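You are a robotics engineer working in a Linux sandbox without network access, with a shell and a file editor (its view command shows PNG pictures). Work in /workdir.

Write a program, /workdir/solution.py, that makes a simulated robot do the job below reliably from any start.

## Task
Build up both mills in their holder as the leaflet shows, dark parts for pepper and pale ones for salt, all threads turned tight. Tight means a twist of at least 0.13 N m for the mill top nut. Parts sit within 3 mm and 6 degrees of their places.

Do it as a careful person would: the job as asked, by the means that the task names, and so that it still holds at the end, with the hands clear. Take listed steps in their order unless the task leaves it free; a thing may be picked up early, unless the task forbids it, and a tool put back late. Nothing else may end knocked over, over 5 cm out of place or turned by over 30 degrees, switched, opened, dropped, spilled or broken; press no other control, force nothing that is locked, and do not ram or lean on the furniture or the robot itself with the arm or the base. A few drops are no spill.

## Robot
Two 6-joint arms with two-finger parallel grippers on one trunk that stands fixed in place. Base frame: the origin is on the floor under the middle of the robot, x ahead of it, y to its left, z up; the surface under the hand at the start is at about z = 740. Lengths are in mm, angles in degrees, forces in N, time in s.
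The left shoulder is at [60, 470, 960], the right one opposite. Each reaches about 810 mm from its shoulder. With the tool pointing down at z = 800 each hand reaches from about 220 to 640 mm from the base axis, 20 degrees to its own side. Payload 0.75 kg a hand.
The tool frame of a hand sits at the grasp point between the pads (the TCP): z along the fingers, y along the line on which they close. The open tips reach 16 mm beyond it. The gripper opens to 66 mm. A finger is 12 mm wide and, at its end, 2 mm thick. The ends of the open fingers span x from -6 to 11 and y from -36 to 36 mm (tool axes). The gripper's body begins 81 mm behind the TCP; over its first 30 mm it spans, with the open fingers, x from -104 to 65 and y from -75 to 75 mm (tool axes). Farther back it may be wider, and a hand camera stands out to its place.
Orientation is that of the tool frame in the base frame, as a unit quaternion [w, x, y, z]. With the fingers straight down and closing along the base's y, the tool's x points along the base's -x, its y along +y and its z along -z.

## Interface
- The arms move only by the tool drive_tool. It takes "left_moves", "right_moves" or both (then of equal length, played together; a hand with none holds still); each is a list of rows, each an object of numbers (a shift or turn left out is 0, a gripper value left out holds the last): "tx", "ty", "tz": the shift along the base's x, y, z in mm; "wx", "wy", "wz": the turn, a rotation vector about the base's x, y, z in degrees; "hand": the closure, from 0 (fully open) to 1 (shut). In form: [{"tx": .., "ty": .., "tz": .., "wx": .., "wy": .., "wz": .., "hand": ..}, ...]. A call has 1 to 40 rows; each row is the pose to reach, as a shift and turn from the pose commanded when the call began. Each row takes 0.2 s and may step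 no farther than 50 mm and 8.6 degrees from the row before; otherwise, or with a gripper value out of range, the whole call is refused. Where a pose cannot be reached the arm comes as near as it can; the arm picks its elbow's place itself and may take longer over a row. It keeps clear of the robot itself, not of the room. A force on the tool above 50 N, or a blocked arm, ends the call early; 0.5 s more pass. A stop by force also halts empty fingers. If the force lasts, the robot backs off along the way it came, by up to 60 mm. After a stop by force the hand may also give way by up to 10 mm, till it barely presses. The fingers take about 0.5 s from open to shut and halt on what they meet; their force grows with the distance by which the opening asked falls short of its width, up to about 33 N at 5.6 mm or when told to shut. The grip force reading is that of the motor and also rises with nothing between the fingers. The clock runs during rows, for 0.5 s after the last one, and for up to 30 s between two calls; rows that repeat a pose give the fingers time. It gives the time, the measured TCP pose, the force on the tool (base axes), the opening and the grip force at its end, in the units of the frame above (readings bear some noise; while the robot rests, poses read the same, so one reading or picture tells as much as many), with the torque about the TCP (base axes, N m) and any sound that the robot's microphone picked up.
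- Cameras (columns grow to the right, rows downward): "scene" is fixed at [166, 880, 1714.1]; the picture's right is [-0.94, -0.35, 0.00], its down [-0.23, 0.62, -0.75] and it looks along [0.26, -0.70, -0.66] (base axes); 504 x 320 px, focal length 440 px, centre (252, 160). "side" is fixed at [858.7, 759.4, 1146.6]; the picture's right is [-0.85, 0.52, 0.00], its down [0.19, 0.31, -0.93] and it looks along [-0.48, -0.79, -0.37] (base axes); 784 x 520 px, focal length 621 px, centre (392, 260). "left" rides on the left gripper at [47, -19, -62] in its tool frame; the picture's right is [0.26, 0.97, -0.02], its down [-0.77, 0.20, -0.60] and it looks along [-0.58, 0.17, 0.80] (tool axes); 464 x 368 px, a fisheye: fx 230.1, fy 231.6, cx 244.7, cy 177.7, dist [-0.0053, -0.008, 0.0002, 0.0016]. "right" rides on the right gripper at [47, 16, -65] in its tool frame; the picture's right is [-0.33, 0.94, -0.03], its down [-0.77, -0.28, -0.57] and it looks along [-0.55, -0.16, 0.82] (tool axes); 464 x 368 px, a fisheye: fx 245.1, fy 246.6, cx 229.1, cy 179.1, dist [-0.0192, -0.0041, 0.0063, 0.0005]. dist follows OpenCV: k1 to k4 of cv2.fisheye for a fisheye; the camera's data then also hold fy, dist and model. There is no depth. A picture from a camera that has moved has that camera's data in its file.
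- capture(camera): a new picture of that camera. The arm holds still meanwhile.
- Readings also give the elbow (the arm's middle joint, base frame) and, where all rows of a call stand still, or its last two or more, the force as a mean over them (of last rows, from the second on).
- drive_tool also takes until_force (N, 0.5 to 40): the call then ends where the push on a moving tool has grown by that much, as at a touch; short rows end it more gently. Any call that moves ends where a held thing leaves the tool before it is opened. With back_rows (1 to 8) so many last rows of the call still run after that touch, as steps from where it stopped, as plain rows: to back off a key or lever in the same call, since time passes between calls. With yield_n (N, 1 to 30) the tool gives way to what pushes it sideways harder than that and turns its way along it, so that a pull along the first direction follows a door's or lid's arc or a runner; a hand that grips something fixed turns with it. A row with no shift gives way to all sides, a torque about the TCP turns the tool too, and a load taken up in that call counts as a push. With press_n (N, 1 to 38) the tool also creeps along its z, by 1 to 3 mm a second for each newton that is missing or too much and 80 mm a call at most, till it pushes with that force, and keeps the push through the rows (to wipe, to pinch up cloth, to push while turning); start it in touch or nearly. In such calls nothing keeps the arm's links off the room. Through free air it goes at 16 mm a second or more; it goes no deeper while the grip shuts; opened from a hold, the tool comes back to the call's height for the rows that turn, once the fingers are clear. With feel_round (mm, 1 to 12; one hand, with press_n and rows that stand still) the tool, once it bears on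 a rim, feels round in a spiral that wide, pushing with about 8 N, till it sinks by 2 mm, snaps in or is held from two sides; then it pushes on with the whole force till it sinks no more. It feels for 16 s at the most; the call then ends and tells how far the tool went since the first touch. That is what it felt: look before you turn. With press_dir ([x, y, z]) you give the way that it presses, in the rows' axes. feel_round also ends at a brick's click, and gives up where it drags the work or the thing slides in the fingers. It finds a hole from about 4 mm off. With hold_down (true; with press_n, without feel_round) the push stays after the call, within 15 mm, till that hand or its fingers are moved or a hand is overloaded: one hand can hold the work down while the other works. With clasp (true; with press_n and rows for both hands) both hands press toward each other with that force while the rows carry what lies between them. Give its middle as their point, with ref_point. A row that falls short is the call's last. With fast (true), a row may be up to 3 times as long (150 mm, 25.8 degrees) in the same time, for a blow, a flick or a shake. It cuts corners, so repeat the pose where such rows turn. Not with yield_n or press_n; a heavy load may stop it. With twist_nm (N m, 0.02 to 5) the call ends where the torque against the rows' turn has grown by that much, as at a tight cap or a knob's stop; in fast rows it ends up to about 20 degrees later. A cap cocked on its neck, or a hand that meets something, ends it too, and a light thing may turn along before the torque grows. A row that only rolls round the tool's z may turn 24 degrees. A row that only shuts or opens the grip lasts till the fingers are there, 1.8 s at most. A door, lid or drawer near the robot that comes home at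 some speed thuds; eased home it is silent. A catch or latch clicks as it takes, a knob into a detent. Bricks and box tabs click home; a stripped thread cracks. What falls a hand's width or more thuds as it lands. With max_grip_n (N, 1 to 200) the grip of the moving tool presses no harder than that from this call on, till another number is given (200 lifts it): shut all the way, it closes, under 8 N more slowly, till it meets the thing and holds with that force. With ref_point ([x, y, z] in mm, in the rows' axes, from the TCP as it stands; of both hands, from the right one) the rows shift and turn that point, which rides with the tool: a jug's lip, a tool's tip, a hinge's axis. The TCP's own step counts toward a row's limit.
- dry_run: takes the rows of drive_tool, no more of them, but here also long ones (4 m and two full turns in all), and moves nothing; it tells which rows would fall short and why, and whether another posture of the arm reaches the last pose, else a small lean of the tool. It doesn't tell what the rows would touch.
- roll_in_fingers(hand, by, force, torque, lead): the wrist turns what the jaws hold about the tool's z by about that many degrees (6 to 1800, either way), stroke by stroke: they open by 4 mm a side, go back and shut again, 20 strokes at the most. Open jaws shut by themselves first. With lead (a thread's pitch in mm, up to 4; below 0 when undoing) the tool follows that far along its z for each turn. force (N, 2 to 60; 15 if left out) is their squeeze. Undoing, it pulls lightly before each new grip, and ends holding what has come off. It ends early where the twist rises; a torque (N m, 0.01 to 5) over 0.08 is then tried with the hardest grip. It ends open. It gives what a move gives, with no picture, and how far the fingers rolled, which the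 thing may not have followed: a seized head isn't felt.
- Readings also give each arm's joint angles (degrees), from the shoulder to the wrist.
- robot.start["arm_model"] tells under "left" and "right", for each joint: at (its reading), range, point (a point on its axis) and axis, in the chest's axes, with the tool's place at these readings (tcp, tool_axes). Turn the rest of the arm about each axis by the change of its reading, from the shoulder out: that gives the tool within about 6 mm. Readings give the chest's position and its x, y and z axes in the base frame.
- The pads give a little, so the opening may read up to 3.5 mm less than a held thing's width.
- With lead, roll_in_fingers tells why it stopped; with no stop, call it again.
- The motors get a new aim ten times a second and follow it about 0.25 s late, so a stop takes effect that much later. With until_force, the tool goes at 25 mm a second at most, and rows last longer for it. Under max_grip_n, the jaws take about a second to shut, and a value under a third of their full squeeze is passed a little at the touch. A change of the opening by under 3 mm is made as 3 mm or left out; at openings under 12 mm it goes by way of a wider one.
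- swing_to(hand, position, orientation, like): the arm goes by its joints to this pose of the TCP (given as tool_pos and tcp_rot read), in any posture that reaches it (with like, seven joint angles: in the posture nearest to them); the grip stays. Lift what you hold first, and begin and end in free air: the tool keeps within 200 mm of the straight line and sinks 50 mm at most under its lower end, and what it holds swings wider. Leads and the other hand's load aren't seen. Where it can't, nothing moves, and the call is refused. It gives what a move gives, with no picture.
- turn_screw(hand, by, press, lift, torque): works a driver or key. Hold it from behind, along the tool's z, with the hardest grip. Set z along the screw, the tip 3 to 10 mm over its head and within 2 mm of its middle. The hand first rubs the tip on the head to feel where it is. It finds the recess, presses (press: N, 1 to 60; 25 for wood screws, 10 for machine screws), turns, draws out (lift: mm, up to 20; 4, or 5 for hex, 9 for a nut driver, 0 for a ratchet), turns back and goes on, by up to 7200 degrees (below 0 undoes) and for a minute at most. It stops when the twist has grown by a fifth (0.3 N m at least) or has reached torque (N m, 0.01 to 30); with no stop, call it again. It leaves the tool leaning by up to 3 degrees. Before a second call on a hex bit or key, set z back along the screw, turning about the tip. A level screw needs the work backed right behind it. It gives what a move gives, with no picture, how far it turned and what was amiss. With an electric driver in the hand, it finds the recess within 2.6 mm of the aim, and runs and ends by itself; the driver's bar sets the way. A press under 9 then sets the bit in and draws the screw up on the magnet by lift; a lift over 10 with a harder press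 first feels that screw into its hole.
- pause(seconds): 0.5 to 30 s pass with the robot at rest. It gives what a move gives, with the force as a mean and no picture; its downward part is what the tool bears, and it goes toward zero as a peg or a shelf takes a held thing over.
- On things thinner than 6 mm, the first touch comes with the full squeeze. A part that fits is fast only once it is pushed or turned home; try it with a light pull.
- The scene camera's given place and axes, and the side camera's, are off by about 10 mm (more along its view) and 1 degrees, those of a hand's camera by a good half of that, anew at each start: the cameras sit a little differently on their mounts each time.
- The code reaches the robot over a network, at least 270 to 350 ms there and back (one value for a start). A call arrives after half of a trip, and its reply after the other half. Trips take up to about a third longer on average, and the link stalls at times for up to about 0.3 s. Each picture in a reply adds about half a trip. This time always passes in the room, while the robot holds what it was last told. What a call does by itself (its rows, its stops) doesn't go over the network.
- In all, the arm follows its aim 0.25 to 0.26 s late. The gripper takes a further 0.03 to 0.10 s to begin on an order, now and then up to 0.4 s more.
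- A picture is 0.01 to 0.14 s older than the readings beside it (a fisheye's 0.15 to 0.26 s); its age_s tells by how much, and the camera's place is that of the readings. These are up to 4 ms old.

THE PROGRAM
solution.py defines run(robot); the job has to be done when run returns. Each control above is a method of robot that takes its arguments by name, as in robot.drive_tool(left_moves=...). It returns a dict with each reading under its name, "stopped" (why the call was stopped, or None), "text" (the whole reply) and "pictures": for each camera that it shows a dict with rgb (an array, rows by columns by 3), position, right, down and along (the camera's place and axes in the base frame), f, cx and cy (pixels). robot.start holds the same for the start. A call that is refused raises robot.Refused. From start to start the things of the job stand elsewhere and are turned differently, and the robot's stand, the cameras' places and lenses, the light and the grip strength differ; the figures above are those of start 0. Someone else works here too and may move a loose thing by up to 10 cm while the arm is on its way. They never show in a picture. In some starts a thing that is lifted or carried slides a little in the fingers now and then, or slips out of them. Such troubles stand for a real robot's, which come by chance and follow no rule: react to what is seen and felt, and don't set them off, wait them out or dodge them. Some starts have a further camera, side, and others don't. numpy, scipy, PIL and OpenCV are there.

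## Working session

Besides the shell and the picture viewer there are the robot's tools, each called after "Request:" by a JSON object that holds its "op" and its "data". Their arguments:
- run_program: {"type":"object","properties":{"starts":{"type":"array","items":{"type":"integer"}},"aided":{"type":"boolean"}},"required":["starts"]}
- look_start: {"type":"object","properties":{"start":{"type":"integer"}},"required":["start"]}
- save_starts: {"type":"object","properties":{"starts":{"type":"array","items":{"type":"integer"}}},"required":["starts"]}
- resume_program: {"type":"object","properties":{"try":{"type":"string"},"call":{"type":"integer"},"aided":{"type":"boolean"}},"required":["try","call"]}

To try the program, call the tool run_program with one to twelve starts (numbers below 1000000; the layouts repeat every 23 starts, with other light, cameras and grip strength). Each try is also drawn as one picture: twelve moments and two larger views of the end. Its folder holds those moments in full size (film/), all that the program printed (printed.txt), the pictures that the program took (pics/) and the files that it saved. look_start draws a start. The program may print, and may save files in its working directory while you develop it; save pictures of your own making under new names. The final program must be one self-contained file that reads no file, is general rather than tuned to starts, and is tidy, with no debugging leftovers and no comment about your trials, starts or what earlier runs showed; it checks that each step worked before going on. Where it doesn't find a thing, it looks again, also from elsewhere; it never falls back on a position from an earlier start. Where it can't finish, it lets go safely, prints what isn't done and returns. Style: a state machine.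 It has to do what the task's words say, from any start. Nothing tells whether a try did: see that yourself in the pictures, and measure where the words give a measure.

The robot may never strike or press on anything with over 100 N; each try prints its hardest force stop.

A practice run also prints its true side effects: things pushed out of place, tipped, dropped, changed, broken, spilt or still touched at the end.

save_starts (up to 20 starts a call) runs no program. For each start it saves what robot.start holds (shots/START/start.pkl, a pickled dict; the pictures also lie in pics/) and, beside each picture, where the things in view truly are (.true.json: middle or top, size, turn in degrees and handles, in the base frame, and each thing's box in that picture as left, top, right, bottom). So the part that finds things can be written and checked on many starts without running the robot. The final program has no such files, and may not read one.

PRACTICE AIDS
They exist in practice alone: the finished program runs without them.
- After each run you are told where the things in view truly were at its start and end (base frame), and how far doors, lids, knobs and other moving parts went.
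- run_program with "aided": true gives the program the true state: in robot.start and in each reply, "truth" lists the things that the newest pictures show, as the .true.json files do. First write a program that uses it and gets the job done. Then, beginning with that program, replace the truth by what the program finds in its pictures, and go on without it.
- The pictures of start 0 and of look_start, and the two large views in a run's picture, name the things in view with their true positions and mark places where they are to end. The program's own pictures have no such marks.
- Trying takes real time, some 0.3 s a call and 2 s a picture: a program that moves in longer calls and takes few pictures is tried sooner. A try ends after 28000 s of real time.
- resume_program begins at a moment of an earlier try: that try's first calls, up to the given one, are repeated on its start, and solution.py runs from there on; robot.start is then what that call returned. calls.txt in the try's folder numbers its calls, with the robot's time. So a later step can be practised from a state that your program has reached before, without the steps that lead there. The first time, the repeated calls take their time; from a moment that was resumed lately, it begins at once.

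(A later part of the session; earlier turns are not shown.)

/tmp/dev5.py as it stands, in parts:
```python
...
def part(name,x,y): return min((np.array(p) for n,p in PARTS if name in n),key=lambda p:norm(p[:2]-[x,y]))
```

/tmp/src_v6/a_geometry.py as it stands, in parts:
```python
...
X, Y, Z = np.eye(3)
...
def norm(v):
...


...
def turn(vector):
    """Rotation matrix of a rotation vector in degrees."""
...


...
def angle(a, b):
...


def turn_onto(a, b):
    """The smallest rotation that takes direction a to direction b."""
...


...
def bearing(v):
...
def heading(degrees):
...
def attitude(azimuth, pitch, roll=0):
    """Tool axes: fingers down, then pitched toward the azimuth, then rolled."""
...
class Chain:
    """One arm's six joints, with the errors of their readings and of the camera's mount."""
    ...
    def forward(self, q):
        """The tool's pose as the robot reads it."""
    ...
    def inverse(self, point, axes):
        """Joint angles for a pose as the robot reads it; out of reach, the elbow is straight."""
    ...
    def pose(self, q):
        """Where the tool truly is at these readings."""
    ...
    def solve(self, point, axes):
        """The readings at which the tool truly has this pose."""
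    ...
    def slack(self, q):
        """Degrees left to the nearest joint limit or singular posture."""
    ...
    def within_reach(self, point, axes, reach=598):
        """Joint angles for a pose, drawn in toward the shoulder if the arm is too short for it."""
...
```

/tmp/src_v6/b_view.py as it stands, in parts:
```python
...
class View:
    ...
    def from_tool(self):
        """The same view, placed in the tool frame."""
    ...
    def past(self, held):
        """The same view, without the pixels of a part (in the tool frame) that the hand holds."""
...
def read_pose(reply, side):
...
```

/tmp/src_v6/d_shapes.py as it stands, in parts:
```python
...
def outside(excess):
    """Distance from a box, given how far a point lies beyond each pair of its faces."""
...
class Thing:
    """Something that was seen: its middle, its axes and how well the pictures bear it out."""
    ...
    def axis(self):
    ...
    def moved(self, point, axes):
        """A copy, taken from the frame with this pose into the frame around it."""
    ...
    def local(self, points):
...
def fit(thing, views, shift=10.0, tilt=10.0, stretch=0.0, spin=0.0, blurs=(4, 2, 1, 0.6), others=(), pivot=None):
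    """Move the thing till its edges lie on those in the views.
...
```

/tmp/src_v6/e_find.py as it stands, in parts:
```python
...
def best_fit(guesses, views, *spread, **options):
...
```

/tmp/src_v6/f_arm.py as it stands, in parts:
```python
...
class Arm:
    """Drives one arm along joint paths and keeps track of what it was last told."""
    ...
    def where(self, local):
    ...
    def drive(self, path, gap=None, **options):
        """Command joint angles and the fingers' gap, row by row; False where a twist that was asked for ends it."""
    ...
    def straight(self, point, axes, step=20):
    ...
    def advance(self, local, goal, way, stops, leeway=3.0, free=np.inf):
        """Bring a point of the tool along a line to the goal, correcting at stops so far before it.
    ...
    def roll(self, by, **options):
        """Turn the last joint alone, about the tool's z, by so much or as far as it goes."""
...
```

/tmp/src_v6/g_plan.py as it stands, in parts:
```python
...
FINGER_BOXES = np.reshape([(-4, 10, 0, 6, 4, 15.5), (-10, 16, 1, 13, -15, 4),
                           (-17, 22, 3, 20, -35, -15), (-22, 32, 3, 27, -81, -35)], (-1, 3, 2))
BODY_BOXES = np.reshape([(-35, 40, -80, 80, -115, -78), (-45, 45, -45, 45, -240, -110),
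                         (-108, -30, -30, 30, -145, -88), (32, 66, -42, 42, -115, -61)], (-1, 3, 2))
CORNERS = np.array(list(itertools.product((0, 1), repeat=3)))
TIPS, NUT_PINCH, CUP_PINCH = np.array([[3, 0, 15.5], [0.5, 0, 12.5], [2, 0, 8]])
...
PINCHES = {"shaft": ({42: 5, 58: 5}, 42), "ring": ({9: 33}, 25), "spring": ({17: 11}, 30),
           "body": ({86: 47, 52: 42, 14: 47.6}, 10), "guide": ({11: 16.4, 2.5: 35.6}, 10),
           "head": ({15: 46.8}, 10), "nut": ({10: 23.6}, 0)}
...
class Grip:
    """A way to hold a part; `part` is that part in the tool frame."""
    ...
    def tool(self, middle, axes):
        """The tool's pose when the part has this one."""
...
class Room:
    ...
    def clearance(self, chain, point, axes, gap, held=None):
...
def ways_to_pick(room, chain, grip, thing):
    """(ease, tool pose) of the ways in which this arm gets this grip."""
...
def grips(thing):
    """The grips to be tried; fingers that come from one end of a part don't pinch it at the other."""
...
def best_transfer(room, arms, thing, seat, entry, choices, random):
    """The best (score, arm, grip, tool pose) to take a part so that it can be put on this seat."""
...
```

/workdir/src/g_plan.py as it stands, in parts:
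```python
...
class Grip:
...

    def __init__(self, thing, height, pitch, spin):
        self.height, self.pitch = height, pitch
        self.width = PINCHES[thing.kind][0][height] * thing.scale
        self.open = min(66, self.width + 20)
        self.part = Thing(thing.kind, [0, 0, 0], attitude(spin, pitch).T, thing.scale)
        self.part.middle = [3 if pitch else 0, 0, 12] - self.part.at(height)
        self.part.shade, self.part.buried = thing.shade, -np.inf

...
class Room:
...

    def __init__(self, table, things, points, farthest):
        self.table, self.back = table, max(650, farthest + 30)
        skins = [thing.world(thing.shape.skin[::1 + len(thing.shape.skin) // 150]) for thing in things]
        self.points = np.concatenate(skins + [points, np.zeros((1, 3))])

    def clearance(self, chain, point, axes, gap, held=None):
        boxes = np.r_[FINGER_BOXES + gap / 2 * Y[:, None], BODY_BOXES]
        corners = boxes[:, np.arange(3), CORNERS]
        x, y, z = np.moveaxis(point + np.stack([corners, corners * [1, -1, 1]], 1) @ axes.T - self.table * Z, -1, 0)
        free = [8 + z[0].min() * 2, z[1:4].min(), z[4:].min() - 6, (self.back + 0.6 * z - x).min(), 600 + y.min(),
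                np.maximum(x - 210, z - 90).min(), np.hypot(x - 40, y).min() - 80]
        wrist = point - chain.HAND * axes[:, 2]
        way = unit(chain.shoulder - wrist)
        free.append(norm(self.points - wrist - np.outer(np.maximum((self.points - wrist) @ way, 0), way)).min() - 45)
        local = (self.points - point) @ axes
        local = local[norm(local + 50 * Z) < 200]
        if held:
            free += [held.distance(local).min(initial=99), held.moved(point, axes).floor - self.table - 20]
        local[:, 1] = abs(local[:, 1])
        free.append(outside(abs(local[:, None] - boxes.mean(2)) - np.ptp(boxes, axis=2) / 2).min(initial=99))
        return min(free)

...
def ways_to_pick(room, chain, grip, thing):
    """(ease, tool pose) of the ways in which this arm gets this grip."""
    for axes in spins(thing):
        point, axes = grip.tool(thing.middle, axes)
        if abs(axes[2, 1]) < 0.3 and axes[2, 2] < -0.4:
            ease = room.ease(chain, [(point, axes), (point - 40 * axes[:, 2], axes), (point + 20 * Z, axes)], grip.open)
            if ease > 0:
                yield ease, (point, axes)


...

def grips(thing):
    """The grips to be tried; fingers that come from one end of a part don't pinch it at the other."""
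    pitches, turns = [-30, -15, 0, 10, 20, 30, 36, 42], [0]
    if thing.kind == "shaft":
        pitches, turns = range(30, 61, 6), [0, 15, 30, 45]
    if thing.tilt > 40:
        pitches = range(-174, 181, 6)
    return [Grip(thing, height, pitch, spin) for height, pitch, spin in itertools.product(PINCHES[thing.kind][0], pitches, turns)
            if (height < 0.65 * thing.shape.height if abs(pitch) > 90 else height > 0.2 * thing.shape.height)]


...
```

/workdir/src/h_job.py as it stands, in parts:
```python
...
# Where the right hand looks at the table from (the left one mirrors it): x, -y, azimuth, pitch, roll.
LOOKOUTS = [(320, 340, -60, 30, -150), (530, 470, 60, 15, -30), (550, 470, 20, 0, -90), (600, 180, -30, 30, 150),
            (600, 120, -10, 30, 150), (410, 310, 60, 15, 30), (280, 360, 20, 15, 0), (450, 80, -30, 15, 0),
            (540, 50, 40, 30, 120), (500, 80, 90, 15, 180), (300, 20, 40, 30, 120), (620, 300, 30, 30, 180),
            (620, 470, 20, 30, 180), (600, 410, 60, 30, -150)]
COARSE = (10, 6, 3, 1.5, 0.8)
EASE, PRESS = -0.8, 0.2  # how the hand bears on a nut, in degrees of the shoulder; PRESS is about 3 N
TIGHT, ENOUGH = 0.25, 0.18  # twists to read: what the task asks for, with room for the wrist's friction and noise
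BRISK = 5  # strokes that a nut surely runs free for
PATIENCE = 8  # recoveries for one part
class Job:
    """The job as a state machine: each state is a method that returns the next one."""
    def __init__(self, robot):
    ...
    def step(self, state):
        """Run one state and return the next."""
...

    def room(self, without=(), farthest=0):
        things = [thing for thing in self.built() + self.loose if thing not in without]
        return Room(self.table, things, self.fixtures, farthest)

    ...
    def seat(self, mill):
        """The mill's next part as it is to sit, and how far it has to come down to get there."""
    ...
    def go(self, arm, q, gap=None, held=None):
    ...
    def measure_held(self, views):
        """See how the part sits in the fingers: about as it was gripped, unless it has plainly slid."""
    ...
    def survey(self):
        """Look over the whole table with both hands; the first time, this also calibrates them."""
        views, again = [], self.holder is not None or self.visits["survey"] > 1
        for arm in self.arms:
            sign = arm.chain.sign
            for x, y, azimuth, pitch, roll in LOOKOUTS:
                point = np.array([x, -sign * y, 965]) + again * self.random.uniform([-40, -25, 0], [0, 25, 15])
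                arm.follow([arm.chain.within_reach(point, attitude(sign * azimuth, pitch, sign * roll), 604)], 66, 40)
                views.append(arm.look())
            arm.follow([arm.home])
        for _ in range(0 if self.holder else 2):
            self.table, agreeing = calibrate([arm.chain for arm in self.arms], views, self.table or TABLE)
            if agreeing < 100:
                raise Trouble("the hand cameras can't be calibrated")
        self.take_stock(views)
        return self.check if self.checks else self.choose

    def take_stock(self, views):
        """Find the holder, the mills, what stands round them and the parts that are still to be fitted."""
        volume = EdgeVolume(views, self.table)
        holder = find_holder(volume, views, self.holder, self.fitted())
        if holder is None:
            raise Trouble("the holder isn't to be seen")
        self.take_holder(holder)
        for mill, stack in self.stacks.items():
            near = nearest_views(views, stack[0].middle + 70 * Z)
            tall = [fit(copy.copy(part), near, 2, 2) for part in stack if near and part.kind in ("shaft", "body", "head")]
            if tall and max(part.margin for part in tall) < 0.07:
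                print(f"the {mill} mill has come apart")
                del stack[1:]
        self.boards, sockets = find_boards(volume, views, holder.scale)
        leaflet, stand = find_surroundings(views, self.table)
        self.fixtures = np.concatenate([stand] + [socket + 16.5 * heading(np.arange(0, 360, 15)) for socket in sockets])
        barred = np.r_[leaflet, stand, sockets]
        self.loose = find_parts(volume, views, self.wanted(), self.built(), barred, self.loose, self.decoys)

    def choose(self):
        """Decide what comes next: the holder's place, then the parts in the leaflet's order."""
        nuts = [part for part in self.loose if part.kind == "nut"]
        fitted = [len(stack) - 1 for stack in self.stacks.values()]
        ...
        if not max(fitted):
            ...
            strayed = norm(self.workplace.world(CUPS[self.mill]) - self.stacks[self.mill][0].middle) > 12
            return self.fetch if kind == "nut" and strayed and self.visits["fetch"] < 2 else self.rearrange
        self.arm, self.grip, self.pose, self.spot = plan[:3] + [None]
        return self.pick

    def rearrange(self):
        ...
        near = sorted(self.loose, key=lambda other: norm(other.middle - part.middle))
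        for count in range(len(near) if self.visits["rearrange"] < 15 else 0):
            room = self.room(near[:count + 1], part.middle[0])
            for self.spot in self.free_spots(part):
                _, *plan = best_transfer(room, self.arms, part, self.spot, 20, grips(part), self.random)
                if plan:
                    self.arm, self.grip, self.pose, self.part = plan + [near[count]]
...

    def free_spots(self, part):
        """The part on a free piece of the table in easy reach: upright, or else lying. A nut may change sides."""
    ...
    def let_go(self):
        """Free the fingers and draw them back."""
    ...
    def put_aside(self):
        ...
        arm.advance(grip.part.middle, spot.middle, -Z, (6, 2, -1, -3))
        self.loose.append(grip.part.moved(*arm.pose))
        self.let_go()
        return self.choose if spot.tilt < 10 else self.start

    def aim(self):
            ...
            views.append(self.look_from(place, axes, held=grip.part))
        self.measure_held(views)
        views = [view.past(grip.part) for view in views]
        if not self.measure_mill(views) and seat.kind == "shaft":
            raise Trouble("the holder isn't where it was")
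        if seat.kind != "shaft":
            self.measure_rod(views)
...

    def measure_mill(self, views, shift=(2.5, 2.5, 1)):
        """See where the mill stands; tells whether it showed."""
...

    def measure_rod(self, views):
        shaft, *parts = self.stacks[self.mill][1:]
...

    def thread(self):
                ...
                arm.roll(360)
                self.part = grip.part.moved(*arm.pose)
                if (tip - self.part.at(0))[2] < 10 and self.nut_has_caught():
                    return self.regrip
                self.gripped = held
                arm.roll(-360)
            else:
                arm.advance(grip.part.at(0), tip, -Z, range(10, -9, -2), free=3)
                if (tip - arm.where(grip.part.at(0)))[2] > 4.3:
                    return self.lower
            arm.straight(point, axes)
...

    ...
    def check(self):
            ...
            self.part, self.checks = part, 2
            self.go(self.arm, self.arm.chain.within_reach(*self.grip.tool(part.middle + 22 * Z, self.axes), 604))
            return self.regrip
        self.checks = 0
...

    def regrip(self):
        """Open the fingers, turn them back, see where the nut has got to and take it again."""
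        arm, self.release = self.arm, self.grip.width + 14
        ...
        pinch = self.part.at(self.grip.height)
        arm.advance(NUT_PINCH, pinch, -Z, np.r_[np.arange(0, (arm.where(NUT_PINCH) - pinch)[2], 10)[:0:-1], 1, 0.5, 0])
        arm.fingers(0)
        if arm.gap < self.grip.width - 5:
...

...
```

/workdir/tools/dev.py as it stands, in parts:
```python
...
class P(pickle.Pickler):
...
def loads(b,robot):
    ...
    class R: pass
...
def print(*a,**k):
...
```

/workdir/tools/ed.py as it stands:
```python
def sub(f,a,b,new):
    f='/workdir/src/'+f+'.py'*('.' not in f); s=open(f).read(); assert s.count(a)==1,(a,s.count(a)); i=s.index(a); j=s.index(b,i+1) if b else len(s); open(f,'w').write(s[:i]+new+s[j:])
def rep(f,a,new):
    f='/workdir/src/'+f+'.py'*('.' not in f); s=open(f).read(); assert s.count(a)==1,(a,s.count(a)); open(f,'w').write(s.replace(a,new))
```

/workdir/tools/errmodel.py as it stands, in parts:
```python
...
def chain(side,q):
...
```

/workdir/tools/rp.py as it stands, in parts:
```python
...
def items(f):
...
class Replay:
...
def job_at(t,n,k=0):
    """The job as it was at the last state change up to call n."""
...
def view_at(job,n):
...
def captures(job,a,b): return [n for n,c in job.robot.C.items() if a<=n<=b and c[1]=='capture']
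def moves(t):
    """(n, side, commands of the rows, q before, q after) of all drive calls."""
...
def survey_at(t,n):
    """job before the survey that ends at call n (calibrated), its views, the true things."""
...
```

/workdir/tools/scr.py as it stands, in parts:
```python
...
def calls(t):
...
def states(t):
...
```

View /workdir/view/a.png

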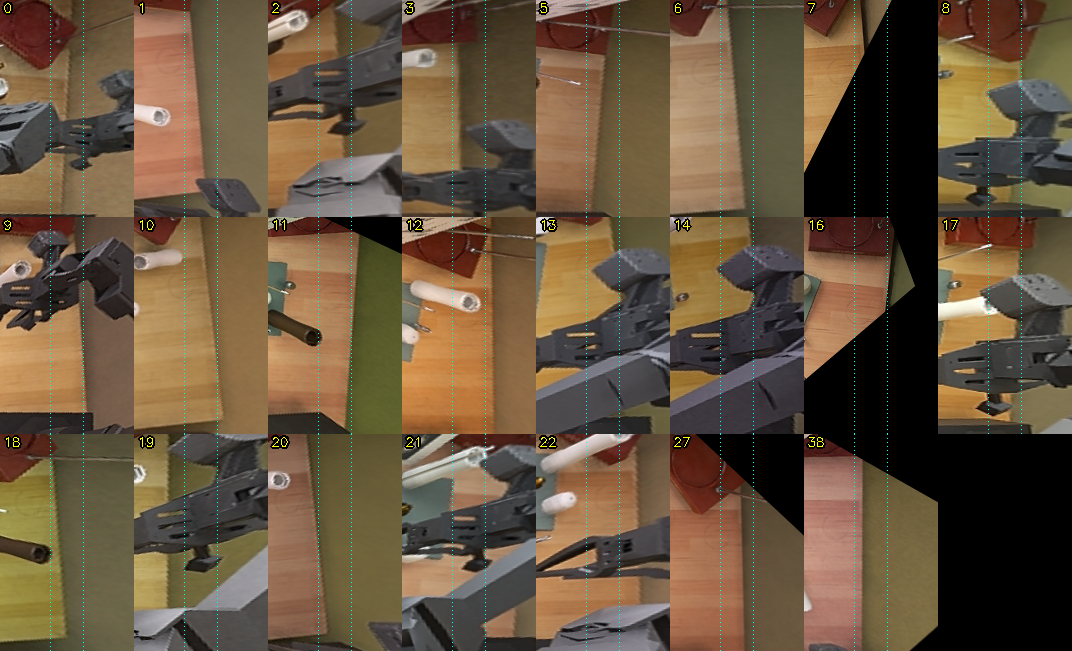

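```bash
cd /workdir/tools; cat > wall.py <<'E'
from rp import *
ch=Chain('right')
def miny(q,gap=66):
    point,axes=ch.forward(q); boxes=np.r_[FINGER_BOXES+gap/2*Y[:,None],BODY_BOXES]; c=boxes[:,np.arange(3),CORNERS]
    y=(point+np.stack([c,c*[1,-1,1]],1)@axes.T)[...,1].min()
    return y,-470+300*np.sin(np.radians(q[1]))*np.sin(np.radians(q[0]))-45
E
./py <<'E'
from wall import *
np.set_printoptions(precision=0)
home=ch.solve(np.array([280,-370,1000.]),attitude(25,0)); last=home; print(np.array(miny(home)))
for x,y,az,p,r in LOOKOUTS+[(280,370,25,0,0)]:
    q=ch.within_reach(np.array([x,-y,965.]),attitude(az,p,r),604); print((x,y,az,p,r),q,np.array(miny(q)),np.min([miny(k) for k in np.linspace(last,q,20)],0)); last=q
for d in sorted(glob.glob('/workdir/runs/03[589]*')):
    S={e[0]:e[1] for e in items(d+'/states.pkl')}; R=[]
    for c in items(d+'/calls.pkl'):
        st=S[max([k for k in S if k<c[0]],default=0)]
        if 'right_moves' in c[2] and st!='survey': R.append((miny(ch.inverse(*read_pose(c[3],'right')),c[3]['right_finger_gap']),st,c[0]))
    a=min(R,key=lambda e:e[0][0]); b=min(R,key=lambda e:e[0][1])
    if a[0][0]<-550 or b[0][1]<-565: print(d[14:],'hand %.0f'%a[0][0],a[1:],'elbow %.0f'%b[0][1],b[1:])
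E
```

```text
[-459. -560.]
(320, 340, -60, 30, -150) [ 46.  -6. 121. -30.  76. -34.] [-375. -536.] [-459. -560.]
(530, 470, 60, 15, -30) [  -6.   19.   84.   14.   72. -100.] [-568. -525.] [-568. -536.]
(550, 470, 20, 0, -90) [   0.   28.   69.    0.   84. -110.] [-546. -515.] [-568. -525.]
(600, 180, -30, 30, 150) [  37.   50.   34.  -28.   84. -143.] [-240. -377.] [-546. -515.]
(600, 120, -10, 30, 150) [  40.   55.   25.  -23.   81. -160.] [-200. -359.] [-240. -377.]
(410, 310, 60, 15, 30) [ 20.   0. 109.  11.  59. -15.] [-423. -514.] [-423. -514.]
(280, 360, 20, 15, 0) [ 28. -28. 137.  -3.  57.   9.] [-459. -583.] [-459. -583.]
(450, 80, -30, 15, 0) [ 50.  41.  48. -15.  89.  80.] [-156. -365.] [-459. -583.]
(540, 50, 40, 30, 120) [ 41.  40.  53.  -1.  57. 122.] [-201. -388.] [-201. -388.]
(500, 80, 90, 15, 180) [ 38.  46.  38.  12.  87. 128.] [-222. -384.] [-222. -388.]
(300, 20, 40, 30, 120) [ 67.  15.  94. -19.  46. 157.] [-171. -444.] [-222. -444.]
(620, 300, 30, 30, 180) [ 14.  28.  73.  10.  50. 160.] [-418. -480.] [-418. -480.]
(620, 470, 20, 30, 180) [ -4.  24.  80.  16.  49. 148.] [-575. -524.] [-575. -524.]
(600, 410, 60, 30, -150) [ -3.  29.  72.  29.  67. 138.] [-568. -523.] [-575. -524.]
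(280, 370, 25, 0, 0) [ 24. -19. 128.   0.  71.  -1.] [-459. -556.] [-568. -556.]
035_start11 hand -571 ('lift', 383) elbow -560 ('pick', 259)
035_start12 hand -550 ('pick', 416) elbow -562 ('start', 4)
035_start14 hand -554 ('pick', 843) elbow -560 ('start', 89)
035_start17 hand -585 ('pick', 990) elbow -560 ('pick', 941)
035_start23 hand -554 ('pick', 723) elbow -560 ('finish', 1178)
035_start9 hand -573 ('pick', 208) elbow -560 ('finish', 880)
038_start11 hand -589 ('pick', 861) elbow -559 ('finish', 1035)
038_start13 hand -588 ('pick', 586) elbow -561 ('pick', 643)
038_start7 hand -558 ('pick', 1080) elbow -565 ('put_back', 1265)
039_start38 hand -579 ('pick', 607) elbow -561 ('start', 284)
039_start8 hand -610 ('pick', 1158) elbow -561 ('start', 4)
```

```bash
cd /workdir/tools; ./py <<'E'
np.set_printoptions(precision=1)
for d in sorted(glob.glob('/workdir/runs/03[589]*')):
    t=d[14:]; S=list(items(d+'/states.pkl')); R=None
    for (n,name,b),(m,nx,b2) in zip(S,S[1:]):
        if name not in('pick','aim'): continue
        job=loads(b,None)
        if job.part.kind!='nut' or job.spot or nx=='recover': continue
        R=R or Replay(t); job.robot=R; V=[view_at(job,i) for i in captures(job,n+1,m)]
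        if not V: continue
        tt=min([u for u in V[-1].truth if 'nut' in u['name']],key=lambda u:norm(u['centre']-V[-1].tool),default={}).get('tilt')
        if name=='pick':
            f=fit(Thing('nut',job.part.middle,np.eye(3),job.part.scale),V,(3,3,2),8,blurs=COARSE); print(t,n,'pick true',tt,np.degrees(f.axis[:2]),'%.1f m%.2f'%(f.tilt,f.margin),end=' | ')
        else:
            V=[v.from_tool() for v in V]; g=Grip(job.part,10,0,0).part; piv=g.local(12*Z)[2]+8.8
            f=fit(g,V,2,6,blurs=(9,5,3,2,1.4,1),pivot=piv); print('aim true',tt,np.degrees(f.axis[:2]),'m%.2f'%f.margin)
E
```

```text
035_start12 634 pick true 0 [-1.  -0.6] 1.2 m0.30 | aim true 1 [-3.3  0.3] m0.54
035_start12 748 pick true 0 [4.5 3.5] 5.7 m0.30 | aim true 1 [-2.   1.9] m0.55
035_start14 724 pick true 0 [0.8 0.5] 0.9 m0.43 | aim true 1 [-1.6  1.1] m0.51
035_start14 839 pick true 0 [-2.6 -0.2] 2.6 m0.33 | aim true 1 [-1.9 -1. ] m0.51
035_start17 982 pick true 0 [0.8 1.8] 2.0 m0.51 | aim true 0 [-3.5 -1. ] m0.47
035_start17 1164 pick true 0 [ 1.6 -1.1] 1.9 m0.42 | aim true 1 [-3.8  0.8] m0.49
035_start23 807 pick true 0 [-1.1 -3.9] 4.1 m0.28 | aim true 2 [-1.8 -0.3] m0.45
035_start23 982 pick true 0 [-0.5  1. ] 1.1 m0.46 | aim true 1 [-2.4 -0.3] m0.48
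035_start5 655 pick true 0 [ 2.  -0.7] 2.1 m0.33 | aim true 1 [-2.6 -0.4] m0.51
035_start5 763 pick true 0 [-0.5  0.2] 0.5 m0.39 | aim true 0 [-1.8  0.7] m0.48
035_start6 727 pick true 0 [4.2 4.5] 6.2 m0.29 | aim true 1 [-1.3  1.3] m0.54
035_start6 870 pick true 0 [ 1.2 -2.3] 2.6 m0.31 | aim true 1 [-3.1 -0.8] m0.48
035_start9 640 pick true 0 [4.3 1.9] 4.7 m0.30 | aim true 1 [-2.1  1.2] m0.52
035_start9 750 pick true 0 [-0.8  2.5] 2.6 m0.42 | aim true 1 [-2.8 -1.4] m0.41
038_start11 720 pick true 0 [1.7 1.2] 2.1 m0.41 | aim true 1 [-1.6  1.3] m0.57
038_start11 872 pick true 0 [1. 1.] 1.5 m0.51 | aim true 0 [-3.  -1.7] m0.47
038_start13 815 pick true 0 [3.5 3.2] 4.7 m0.27 | aim true 3 [-0.4  1.5] m0.51
038_start13 968 pick true 0 [ 2.3 -0.1] 2.3 m0.41 | aim true 0 [-1.9 -2. ] m0.45
038_start16 797 pick true 0 [0.1 1. ] 1.0 m0.48 | aim true 1 [-3.8 -0.2] m0.48
038_start18 799 pick true 0 [0.8 5. ] 5.0 m0.23 | aim true 1 [-1.5  0.5] m0.53
038_start18 1110 pick true 14 [0.8 0.2] 0.8 m0.16 | 038_start7 938 pick true 0 [-0.3 -0.2] 0.4 m0.42 | aim true 1 [-2.1  1.8] m0.56
038_start7 1076 pick true 0 [0.7 2.1] 2.2 m0.40 | aim true 2 [-2.5 -1.5] m0.47
038_start8 874 pick true 0 [-2.  -1.5] 2.5 m0.37 | aim true 1 [-1.9  0.5] m0.46
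038_start8 1265 pick true 83 [ 6.2 21.1] 22.5 m0.20 | 039_start16 650 pick true 0 [-0.6  1.8] 1.9 m0.40 | aim true 1 [-3.8  0.2] m0.51
039_start18 727 pick true 0 [-0.8 -0.2] 0.8 m0.42 | aim true 1 [-1.1  0. ] m0.53
039_start18 928 pick true 14 [  1.4 -12. ] 12.2 m0.32 | aim true 6 [8.5 6.3] m0.38
039_start19 864 pick true 0 [-0.3  0.5] 0.6 m0.38 | aim true 1 [-2.3 -0.4] m0.52
039_start19 1048 pick true 0 [-0.3 -0.9] 1.0 m0.20 | aim true 2 [-3.  -0.3] m0.54
039_start20 644 pick true 0 [-0.2  0.4] 0.5 m0.46 | aim true 0 [-2.7  0.7] m0.44
039_start20 851 pick true 0 [ 0.2 -3.1] 3.1 m0.19 | aim true 2 [-2.8 -0. ] m0.52
039_start27 745 pick true 0 [0.2 1.8] 1.9 m0.38 | aim true 1 [-0.5 -0.4] m0.55
039_start27 1040 pick true 0 [ 1.3 -3.4] 3.6 m0.34 | aim true 1 [-3.2  0.2] m0.55
039_start38 826 pick true 0 [0.6 1.2] 1.4 m0.46 | aim true 1 [-3.1 -1. ] m0.42
039_start38 941 pick true 0 [0.7 1.1] 1.3 m0.41 | aim true 2 [-2.5 -0.2] m0.54
039_start8 823 pick true 0 [ 2.3 -0.2] 2.3 m0.37 | aim true 2 [-1.7  0.6] m0.46
039_start8 1118 pick true 83 [ 1.1 12. ] 12.1 m0.14 | 039_start8 1180 pick true 0 [ 1.1 -5. ] 5.1 m0.38 | aim true 3 [ 7.2 -3.4] m0.47
```

```bash
cd /workdir/tools; python3 - <<'E'
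from ed import *
sub('h_job','LOOKOUTS = [','COARSE = ','''LOOKOUTS = [(320, 340, -60, 30, -150), (530, 460, 60, 15, -30), (550, 470, 20, 0, -90), (600, 180, -30, 30, 150),
            (600, 120, -10, 30, 150), (410, 310, 60, 15, 30), (300, 380, 20, 15, 0), (450, 80, -30, 15, 0),
            (540, 50, 40, 30, 120), (500, 80, 90, 15, 180), (300, 20, 40, 30, 120), (620, 300, 30, 30, 180),
            (620, 455, 20, 30, 180), (600, 400, 60, 30, -150)]
''')
rep('h_job','''                point = np.array([x, -sign * y, 965]) + again * self.random.uniform([-40, -25, 0], [0, 25, 15])
''','''                point = np.array([x, -sign * y, 965])
                point = point + again * self.random.uniform(0, 0.2, 3) * ([450, -sign * 300, 1040] - point)
''')
rep('h_job','''        self.fixtures = np.concatenate([stand] + [socket + 16.5 * heading(np.arange(0, 360, 15)) for socket in sockets])
''','''        discs = [socket + radius * heading(np.arange(0, 360, 15)) for socket in sockets for radius in (6, 16.5)]
        self.fixtures = np.concatenate([stand] + discs)
''')
rep('h_job','''        self.loose.append(grip.part.moved(*arm.pose))
        self.let_go()
        return self.choose if spot.tilt < 10 else self.start
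''','''        part = grip.part.moved(*arm.pose)
        self.loose.append(part)
        self.let_go()
        if spot.tilt > 10:
            return self.start
        part.middle[2], part.axes = self.table + part.scale * part.shape.height / 2, turn_onto(part.axis, Z) @ part.axes
        return self.choose
''')
rep('h_job','''        self.measure_held(views)
        views = [view.past(grip.part) for view in views]
''','''        self.measure_held(views)
        if seat.kind == "nut" and self.visits["put_aside"] < 4 and not self.nut_is_square(views):
            return self.put_aside
        views = [view.past(grip.part) for view in views]
''')
sub('h_job','    def measure_mill(','    def measure_rod','''    def nut_is_square(self, views):
        """Whether the nut's axis is the tool's; one that is turned askew in the fingers levers its mill over."""
        nut = fit(copy.copy(self.grip.part), [view.from_tool() for view in views], 2, 6, blurs=(9, 5, 3, 2, 1.4, 1))
        return angle(nut.axis, SQUARE) < 5

    def measure_mill(self, views, shift=(2.5, 2.5, 1)):
        """See where the mill stands, in two views also how high; tells whether it showed."""
        stack, anchor = self.stacks[self.mill], self.anchor(self.mill)
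        guesses = [anchor.moved(up * Z, np.eye(3)) for up in ((0, -4, 4) if len(views) > 1 else (0,))]
        seen = best_fit(guesses, views, shift, 0, blurs=COARSE, others=[thing for thing in stack if thing is not anchor])
        if seen.margin > 0.22:
            stack[:] = [thing.moved(seen.middle - anchor.middle, np.eye(3)) for thing in stack]
        return seen.margin > 0.22

''')
rep('h_job','''BRISK = 5 ''','''SQUARE = np.array([-0.04, 0, -1])  # the axis that a nut's outline shows when it sits square in the fingers
BRISK = 5 ''')
rep('h_job','''            self.go(self.arm, self.arm.chain.within_reach(*self.grip.tool(part.middle + 22 * Z, self.axes), 604))
''','''            self.go(self.arm, self.arm.chain.within_reach(*self.over_nut(), 604))
''')
rep('h_job','''    def regrip(self):
''','''    def over_nut(self):
        """The upright tool pose just above the nut on its mill, with the wrist turned back."""
        return Grip(self.part, self.grip.height, 0, 0).tool(self.part.middle + 22 * Z, self.axes)

    def regrip(self):
''')
rep('h_job','''        arm.roll(-360)
        self.part = fit(Thing("nut"''','''        arm.roll(-360)
        if angle(arm.pose[1][:, 2], -Z) > 3:
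            arm.straight(*self.over_nut(), 8)
            arm.roll(-360)
        self.part = fit(Thing("nut"''')
rep('h_job','''        arm.advance(NUT_PINCH, pinch, -Z, np.r_[np.arange(0, (arm.where(NUT_PINCH) - pinch)[2], 10)[:0:-1], 1, 0.5, 0])
''','''        stops = np.r_[np.arange(0, (arm.where(NUT_PINCH) - pinch)[2], 7)[:0:-1], 1, 0.5, 0]
        arm.advance(NUT_PINCH, pinch, -Z, stops, free=12)
''')
rep('g_plan','''(self.back + 0.6 * z - x).min(), 600 + y.min(),''','''(self.back + 0.6 * z - x).min(), 200 + y.min() / 3,''')
rep('g_plan','''            if ease > 0:
                yield ease, (point, axes)
''','''            if ease > 0 and room.clearance(chain, point, axes, grip.width) > 0:
                yield ease, (point, axes)
''')
E
cat > t_choose.py <<'E'
from rp import *
np.set_printoptions(precision=1)
def plan(t,n,seed=None):
    job,V,T=survey_at(t,n); job.take_stock(V); st=job.choose; o=[]
    if seed is not None: job.random=np.random.default_rng(seed)
    while st.__name__ in('choose','rearrange'): o.append(st.__name__); st=job.step(st)
    print(t,n,o,st.__name__,*((job.arm.side,job.part.kind,job.part.middle,'pitch',job.grip.pitch,'az %.0f'%bearing(job.pose[1][:,2]),'y',job.pose[1][:,1],'clear %.1f'%job.room([job.part],job.part.middle[0]).clearance(job.arm.chain,*job.pose,job.grip.open)) if st.__name__=='pick' else ()))
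    return job
if __name__=='__main__':
    for a in sys.argv[1:]: t,n=a.split('@'); plan(t,int(n))
E
time python3 t_choose.py 039_start16@930 039_start16@1090 038_start19@309
```

```text
rearrange: the nut can't be gripped
039_start16 930 ['choose', 'rearrange'] recover
rearrange: the nut can't be gripped
039_start16 1090 ['choose', 'rearrange'] recover
rearrange: the ring can't be gripped
038_start19 309 ['choose', 'rearrange'] recover
real	0m43.507s
user	0m51.573s
sys	0m1.402s
```

```bash
cd /workdir/tools; sed -n '/^def attitude/,/^def /p' ../src/a_geometry.py; ./py <<'E'
np.set_printoptions(precision=1)
for t,n,k in(('039_start16',66,'nut'),('038_start19',309,'ring')):
    job,V,T=survey_at(t,n); job.take_stock(V)
    p=max([p for p in job.loose if p.kind==k],key=lambda p:p.middle[0]); S=[job.fixtures[-96:-48].mean(0),job.fixtures[-48:].mean(0)]; s=min(S,key=lambda s:norm(s-p.middle)); arm=min(job.arms,key=lambda a:norm(a.chain.shoulder-p.middle))
    print(t,p.middle,p.floor-job.table,'socket',s,norm((s-p.middle)[:2]),bearing(s-p.middle),'radial',bearing(p.middle-arm.chain.shoulder),norm((p.middle-arm.chain.shoulder)[:2]))
    room=job.room([p],p.middle[0])
    for pitch in range(24,67,6):
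        o=[]
        for ask in range(-60,61,10):
            g=Grip(p,10 if k=='nut' else 9,pitch,0); pt,A=g.tool(p.middle,turn((bearing(p.middle-arm.chain.shoulder)+ask)*Z))
            o.append('%3.0f/%3.0f/%3.0f'%(arm.chain.slack(arm.chain.solve(pt,A)),room.clearance(arm.chain,pt,A,g.open),room.clearance(arm.chain,pt,A,g.width)))
        print(pitch,*o)
E
```

```text
def attitude(azimuth, pitch, roll=0):
    """Tool axes: fingers down, then pitched toward the azimuth, then rolled."""
    return turn(azimuth * Z) @ turn((180 - pitch) * Y) @ turn(roll * Z)


def sample(image, uv):
039_start16 [657.8 129.1 743.6] 5.025151897695878 socket [638.2 103.6 747.2] 32.16077951413217 -127.53052939208098 radial -29.692080390240328 688.1845111764447
24 -12/-11/-11 -12/-11/-11 -12/-12/-12 -12/-10/-10 -12/ -6/ -6 -12/ -1/ -2 -10/ -2/ -2 -12/ -8/ -8 -12/ -4/ -4 -12/ -6/ -6 -12/ -9/ -9 -12/ -9/ -9 -12/-14/-14
30 -13/ -5/ -5 -13/ -1/ -0 -13/ -2/ -1  -7/ -3/ -3  -1/ -4/ -4   1/ -1/ -2   1/ -2/ -2   1/-13/-13  -1/-14/-14  -7/ -9/ -9 -13/-17/-17 -13/-14/-14 -13/-14/-14
36 -14/-10/-10 -14/ -1/ -0  -7/ -2/ -0  -0/ -2/ -2   3/ -2/ -2   5/ -2/ -2   6/ -2/ -2   5/-15/-15   3/-17/-17  -0/-12/-12  -7/-17/-17 -14/-15/-15 -14/-16/-16
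42 -15/-15/-15 -16/ -2/ -0  -3/ -2/ -1   2/ -2/ -2   6/ -2/ -2   5/ -3/ -2   2/ -2/ -3   5/-14/-14   6/-18/-18   3/-17/-17  -3/-16/-16 -16/-16/-16 -15/-18/-18
48 -17/-21/-21 -13/ -4/ -4  -1/ -2/ -1   4/ -3/ -3   7/ -4/ -4  -3/ -4/ -2  -9/ -2/ -4  -3/-14/-14   7/-18/-18   4/-18/-18  -1/-24/-24 -13/-24/-24 -17/-23/-23
54 -18/-27/-27 -11/-13/-13  -1/-12/-12   4/-13/-13   6/-10/-10  -4/ -4/ -4 -13/ -3/ -4  -4/-15/-15   6/-18/-18   4/-18/-18  -1/-31/-31 -11/-37/-37 -18/-36/-36
60 -20/-33/-33 -11/-17/-17  -2/-16/-16   3/-17/-17   6/-16/-16   2/ -9/ -9 -13/ -9/ -9   2/-14/-14   6/-17/-17   3/-17/-17  -2/-31/-31 -11/-40/-40 -20/-42/-42
66 -22/-39/-39 -13/-21/-21  -3/-19/-19   2/-19/-19   5/-19/-19   7/-19/-19 -14/-19/-19   7/-19/-19   5/-19/-19   2/-19/-19  -3/-26/-26 -13/-37/-37 -22/-36/-36
038_start19 [ 723.4 -184.4  741.8] -0.8663577934828481 socket [ 641.9 -217.8  753.4] 88.12520892873464 -157.70147897616707 radial 23.29548516077696 722.2724664278632
24 -12/  9/ 10 -12/ 10/ 10 -12/ 10/ 10 -12/ 10/ 10 -12/ 10/ 10 -12/ 10/ 10 -12/ 10/ 10 -12/ 10/ 10 -12/  7/ 10 -12/  4/ 10 -12/  2/ 10 -12/  1/ 10 -12/ -1/  4
30 -13/  8/  8 -13/  8/  8 -13/  8/  8 -13/  8/  8 -13/  8/  8 -13/  8/  8 -13/  8/  8 -13/  8/  8 -13/  7/  8 -13/  4/  8 -13/  3/  8 -13/  1/  8 -13/ -2/  0
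36 -14/  7/  7 -14/  7/  7 -14/  7/  7 -14/  7/  7 -14/  7/  7 -14/  7/  7 -11/  7/  7 -14/  7/  7 -14/  7/  7 -14/  5/  7 -14/  3/  7 -14/  1/  7 -14/ -4/ -4
42 -15/  5/  5 -15/  5/  5 -16/  5/  5 -16/  3/  3  -7/  2/  2  -3/  2/  2  -2/  2/  2  -3/  2/  2  -7/  2/  2 -16/  4/  4 -16/  3/  5 -15/ -0/  5 -15/ -9/ -9
48 -17/  4/  4 -17/  1/  4 -17/ -0/  2 -10/ -2/ -2  -3/ -6/ -6  -0/ -5/ -5   1/ -5/ -5  -0/ -5/ -5  -3/ -5/ -5 -10/ -1/ -1 -17/  1/  2 -17/ -1/  4 -17/-14/-14
54 -18/ -6/ -6 -18/ -6/ -6 -19/ -6/ -6  -7/ -6/ -6  -1/-13/-13   0/-13/-13  -7/-13/-13  -0/-13/-13  -1/-12/-12  -7/ -6/ -6 -19/ -6/ -6 -18/ -6/ -6 -18/-20/-20
60 -20/-16/-16 -20/-16/-16 -21/-16/-16  -6/-16/-16  -1/-16/-16  -0/-16/-16 -17/-16/-16  -0/-16/-16  -1/-16/-16  -6/-16/-16 -21/-16/-16 -20/-16/-16 -20/-26/-26
66 -21/-26/-26 -22/-26/-26 -19/-26/-26  -7/-26/-26  -2/-26/-26   0/-26/-26 -17/-26/-26   0/-26/-26  -2/-26/-26  -7/-26/-26 -19/-26/-26 -22/-26/-26 -21/-32/-32
```

```bash
cd /workdir/tools; python3 - <<'E'
from ed import *
rep('g_plan','''    def __init__(self, thing, height, pitch, spin):''','''    def __init__(self, thing, height, pitch=0, spin=0, spare=20):''')
rep('g_plan','''min(66, self.width + 20)''','''min(66, self.width + spare)''')
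rep('h_job','''Grip(self.part, self.grip.height, 0, 0)''','''Grip(self.part, self.grip.height)''')
rep('g_plan','''def grips(thing):''','''def grips(thing, spare=20):''')
rep('g_plan','''    return [Grip(thing, height, pitch, spin) for height, pitch, spin in itertools.product(PINCHES[thing.kind][0], pitches, turns)
''','''    return [Grip(thing, height, pitch, spin, spare)
            for height, pitch, spin in itertools.product(PINCHES[thing.kind][0], pitches, turns)
''')
rep('g_plan','''[-30, -15, 0, 10, 20, 30, 36, 42], [0]''','''[-30, -15, 0, 10, 20, 30, 36, 42] + [48] * (spare < 20), [0]''')
rep('g_plan','''    def __init__(self, table, things, points, farthest):
        self.table, self.back = table, max(650, farthest + 30)
''','''    def __init__(self, table, things, points, farthest, trim):
        self.table, self.back = table, max(650, farthest + 30)
        self.trim = trim  # how much is taken off the boxes, which are drawn wide
''')
rep('g_plan','''        free.append(outside(abs(local[:, None] - boxes.mean(2))''','''        free.append(self.trim + outside(abs(local[:, None] - boxes.mean(2))''')
rep('h_job','''    def room(self, without=(), farthest=0):''','''    def room(self, without=(), farthest=0, trim=0):''')
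rep('h_job','''self.fixtures, farthest)''','''self.fixtures, farthest, trim)''')
rep('h_job','''        for count in range(len(near) if self.visits["rearrange"] < 15 else 0):
            room = self.room(near[:count + 1], part.middle[0])
            for self.spot in self.free_spots(part):
                _, *plan = best_transfer(room, self.arms, part, self.spot, 20, grips(part), self.random)
''','''        for (spare, trim), count in itertools.product(NARROWS, range(len(near) if self.visits["rearrange"] < 15 else 0)):
            room = self.room(near[:count + 1], part.middle[0], trim)
            choices = [grip for grip in grips(part, spare)
                       if any(way for arm in self.arms for way in ways_to_pick(room, arm.chain, grip, part))]
            for self.spot in self.free_spots(part):
                _, *plan = best_transfer(room, self.arms, part, self.spot, 20, choices, self.random)
''')
rep('h_job','''BRISK = 5 ''','''NARROWS = [(20, 0), (8, 0), (2, 4), (8, 7)]  # for a part that is hemmed in: the fingers' spare gap, the boxes' trim
BRISK = 5 ''')
E
time python3 t_choose.py 039_start16@930 039_start16@1090 038_start19@309; ./py <<'E'
np.set_printoptions(precision=1)
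R=Replay('039_start19')
for m in moves('039_start19'):
    if 264<m[0]<=269: print(m[0],m[2][-1],m[4],[l for l in R.C[m[0]][3]['text'].split('\n') if 'reach' in l])
E
```

```text
039_start16 930 ['choose', 'rearrange'] pick left nut [661.4 130.5 743.2] pitch 36 az -30 y [0.5 0.9 0. ] clear -2.3
039_start16 1090 ['choose', 'rearrange'] pick left nut [665.5 136.5 744. ] pitch 36 az -45 y [0.7 0.7 0. ] clear -1.8
038_start19 309 ['choose', 'rearrange'] pick right ring [ 723.4 -184.4  741.8] pitch 48 az 30 y [-0.5  0.9 -0. ] clear -4.9
265 [ 78.9  20.8 114.2 -87.9  40.7 126.7] [ 78.9  20.8 114.2 -87.5  40.6 126.4] []
266 [ 79.2  22.9 114.6 -90.8  40.8 130.6] [ 78.9  23.2 114.5 -90.6  40.6 130.5] []
267 [ 79.4  24.9 114.8 -93.2  41.1 134.2] [ 79.1  25.2 114.8 -92.9  40.6 133.8] []
268 [ 79.5  27.1 114.9 -96.   41.3 137.9] [ 79.2  27.4 114.7 -95.1  40.8 137. ] []
269 [ 79.4  29.4 114.9 -98.7  41.6 141.4] [ 79.3  28.9 114.8 -97.8  41.2 140.2] ["right hand out of reach, approached as far as the arm can: row 3 (row 3: the arm would meet the robot's body; short by 4.0 mm and 0.0 degrees)"]
real	0m37.615s
user	0m45.425s
sys	0m1.559s
```

```bash
cd /workdir/tools; ./py <<'E'
np.set_printoptions(precision=0)
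def terms(ch,q,gap):
    point,axes=ch.forward(q); boxes=np.r_[FINGER_BOXES+gap/2*Y[:,None],BODY_BOXES]; c=boxes[:,np.arange(3),CORNERS]
    P=(point+np.stack([c,c*[1,-1,1]],1)@axes.T).reshape(-1,3); x,y,z=P.T
    a=np.maximum(x-210,z-825); b=np.hypot(x-40,y)-80
    return a.min(),P[a.argmin()],b.min(),P[b.argmin()]
for d in sorted(glob.glob('/workdir/runs/0[23]*')):
    if not os.path.exists(d+'/calls.pkl'): continue
    best=[(99,),(99,)]
    for c in items(d+'/calls.pkl'):
        for s in('left','right'):
            if s+'_moves' in c[2]:
                ch=Chain(s); t=terms(ch,ch.inverse(*read_pose(c[3],s)),c[3][s+'_finger_gap'])
                if "robot's body" in c[3]['text']: print('HIT',d[14:],c[0],s,'%.0f %s %.0f %s'%t,read_pose(c[3],s)[1][:,2]*100,read_pose(c[3],s)[1][:,0]*100)
                best=[min(best[0],(round(t[0]),c[0],str(t[1]))),min(best[1],(round(t[2]),c[0],str(t[3])))]
    if min(best)[0]<30: print(d[14:],best)
E
```

```text
020_start5 [(25, 98, '[222. -71. 850.]'), (99,)]
021_start5 [(15, 151, '[ 222. -108.  840.]'), (-1, 153, '[115.  22. 986.]')]
023_start5 [(15, 194, '[218.  19. 840.]'), (5, 198, '[ 125.   -2. 1004.]')]
025_start5 [(18, 280, '[228. -97. 841.]'), (16, 283, '[ 136.  -12. 1011.]')]
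030_start0 [(10, 373, '[220. -36. 834.]'), (3, 199, '[ 122.  -14. 1079.]')]
030_start1 [(15, 77, '[225. -56. 809.]'), (-6, 262, '[ 108.  -29. 1057.]')]
030_start2 [(13, 788, '[ 222. -119.  838.]'), (-23, 216, '[  76.  -44. 1091.]')]
030_start3 [(2, 337, '[201. -43. 827.]'), (-11, 150, '[ 109.    5. 1026.]')]
031_start6 [(13, 1125, '[223. 257. 835.]'), (4, 244, '[ 119.   28. 1062.]')]
031_start9 [(18, 78, '[228.  81. 829.]'), (14, 253, '[ 125.   41. 1173.]')]
032_start10 [(15, 202, '[214.  26. 840.]'), (11, 487, '[ 123.  -37. 1173.]')]
032_start13 [(9, 302, '[219. -48. 829.]'), (10, 223, '[ 128.   14. 1167.]')]
032_start17 [(8, 443, '[218.  20. 829.]'), (13, 105, '[ 125.   37. 1162.]')]
032_start23 [(5, 353, '[214. -13. 830.]'), (26, 829, '[ 138.  -41. 1027.]')]
032_start7 [(8, 379, '[218. -15. 831.]'), (-17, 583, '[  98.   24. 1215.]')]
032_start8 [(10, 196, '[219.  42. 835.]'), (-9, 173, '[ 103.  -33. 1227.]')]
032_start9 [(10, 252, '[217.  12. 835.]'), (18, 139, '[137. -15. 937.]')]
035_start11 [(10, 202, '[208.   5. 835.]'), (6, 178, '[ 126.    1. 1017.]')]
035_start12 [(14, 295, '[208. -70. 839.]'), (31, 176, '[ 131.  -63. 1124.]')]
035_start14 [(-1, 78, '[209.  21. 817.]'), (1, 294, '[ 115.  -31. 1217.]')]
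035_start17 [(6, 472, '[210.   3. 831.]'), (1, 238, '[ 111.   38. 1175.]')]
035_start23 [(5, 252, '[214.  43. 830.]'), (10, 367, '[ 129.    7. 1095.]')]
035_start5 [(4, 153, '[214. -39. 814.]'), (4, 154, '[ 120.   25. 1008.]')]
035_start6 [(14, 249, '[224. -34. 832.]'), (5, 224, '[ 113.   44. 1215.]')]
035_start9 [(12, 253, '[219.  40. 837.]'), (11, 139, '[130. -13. 940.]')]
036_start17 [(36, 1350, '[ 246. -150.  856.]'), (25, 1509, '[ 139.   37. 1171.]')]
038_start10 [(13, 212, '[223.  23. 826.]'), (22, 627, '[ 115.  -69. 1169.]')]
038_start11 [(8, 234, '[215.   1. 833.]'), (11, 210, '[ 131.   -3. 1014.]')]
038_start13 [(5, 382, '[215.  12. 823.]'), (16, 1226, '[ 127.  -41. 1175.]')]
038_start16 [(9, 133, '[217.  25. 834.]'), (21, 625, '[ 141.   -7. 1129.]')]
038_start18 [(1, 271, '[211. -25. 822.]'), (16, 247, '[ 136.   -5. 1122.]')]
038_start19 [(5, 87, '[215. -76. 822.]'), (6, 145, '[126.   5. 915.]')]
038_start7 [(5, 554, '[215. -65. 823.]'), (-7, 775, '[ 113.   -9. 1022.]')]
038_start8 [(9, 257, '[217.  41. 834.]'), (-15, 235, '[  97.  -30. 1225.]')]
039_start10 [(16, 157, '[220.  96. 841.]'), (38, 92, '[ 156.  -22. 1063.]')]
039_start16 [(0, 304, '[208.  22. 825.]'), (-17, 187, '[  95.  -30. 1200.]')]
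039_start18 [(2, 208, '[201. -49. 827.]'), (-1, 185, '[  93.  -58. 1173.]')]
HIT 039_start19 269 right -1 [180. -22. 824.] 6 [ 58. -85. 940.] [ 74.  39. -55.] [-53. -18. -83.]
039_start19 [(-1, 269, '[180. -22. 824.]'), (-25, 252, '[  80.  -38. 1178.]')]
039_start20 [(10, 161, '[204. -24. 835.]'), (-6, 148, '[ 114.    4. 1010.]')]
039_start27 [(6, 327, '[ 206. -132.  831.]'), (-15, 305, '[  82.  -49. 1191.]')]
039_start38 [(0, 86, '[210. -52. 808.]'), (3, 713, '[ 120.  -21. 1123.]')]
039_start8 [(8, 256, '[218.  41. 833.]'), (-16, 234, '[  94.  -34. 1217.]')]
```

```bash
cd /workdir/tools; cat > fakerun.py <<'E'
from rp import *
job,state=job_at('030_start2',66); job.robot.upto=0
def fake(th,views,*a,**k): th.margin=.5; return th
lib.fit=fake; real=Job.nut_has_caught; Job.nut_has_caught=lambda s:real(s) or 1; lib.coils=lib.glitter=lambda *a:.5; lib.likeness=lambda *a:.8; o=[]
Arm.bear=lambda s,d:s.drive([s.command+[0,0,0,0,.5,0]])
while state and len(o)<170: o.append(state.__name__); state=job.step(state)
print(' '.join(o).replace('choose pick lift aim thread lower check','.').replace('regrip screw tighten','~'),job.robot.n)
E
python3 fakerun.py && python3 mk.py -s 'count>300 or job.visits["recover"]>3'; rm -rf /tmp/src_v6; cp -r /workdir/src /tmp/src_v6
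```

```text
pepper nut: tight, the wrist read 0.30 N m
fetch: the cup isn't in the fingers
fetch: the cup isn't in the fingers
choose tow choose pick lift aim lower check choose pick lift aim lower check . . . . . . . . . . choose pick lift aim thread regrip screw check regrip tighten check choose fetch recover start survey choose fetch recover start survey choose rearrange pick lift put_aside choose rearrange pick lift put_aside choose rearrange pick lift put_aside choose rearrange pick lift put_aside choose rearrange pick lift put_aside choose rearrange pick lift put_aside choose rearrange pick lift put_aside choose rearrange pick lift put_aside choose rearrange pick lift put_aside choose rearrange pick lift put_aside choose rearrange pick lift put_aside choose rearrange pick lift put_aside choose rearrange pick lift put_aside 1170
```

```bash
cd /workdir/tools; python3 - <<'E'
from ed import *
rep('h_job','''            return self.fetch if kind == "nut" and strayed and self.visits["fetch"] < 2 else self.rearrange
''','''            if kind == "nut" and strayed and self.visits["fetch"] < 2 + self.visits["rearrange"] // 2:
                return self.fetch
            return self.rearrange
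''')
E
python3 mk.py -s 'count>300 or job.visits["recover"]>3'
```

```text
(no output)
```

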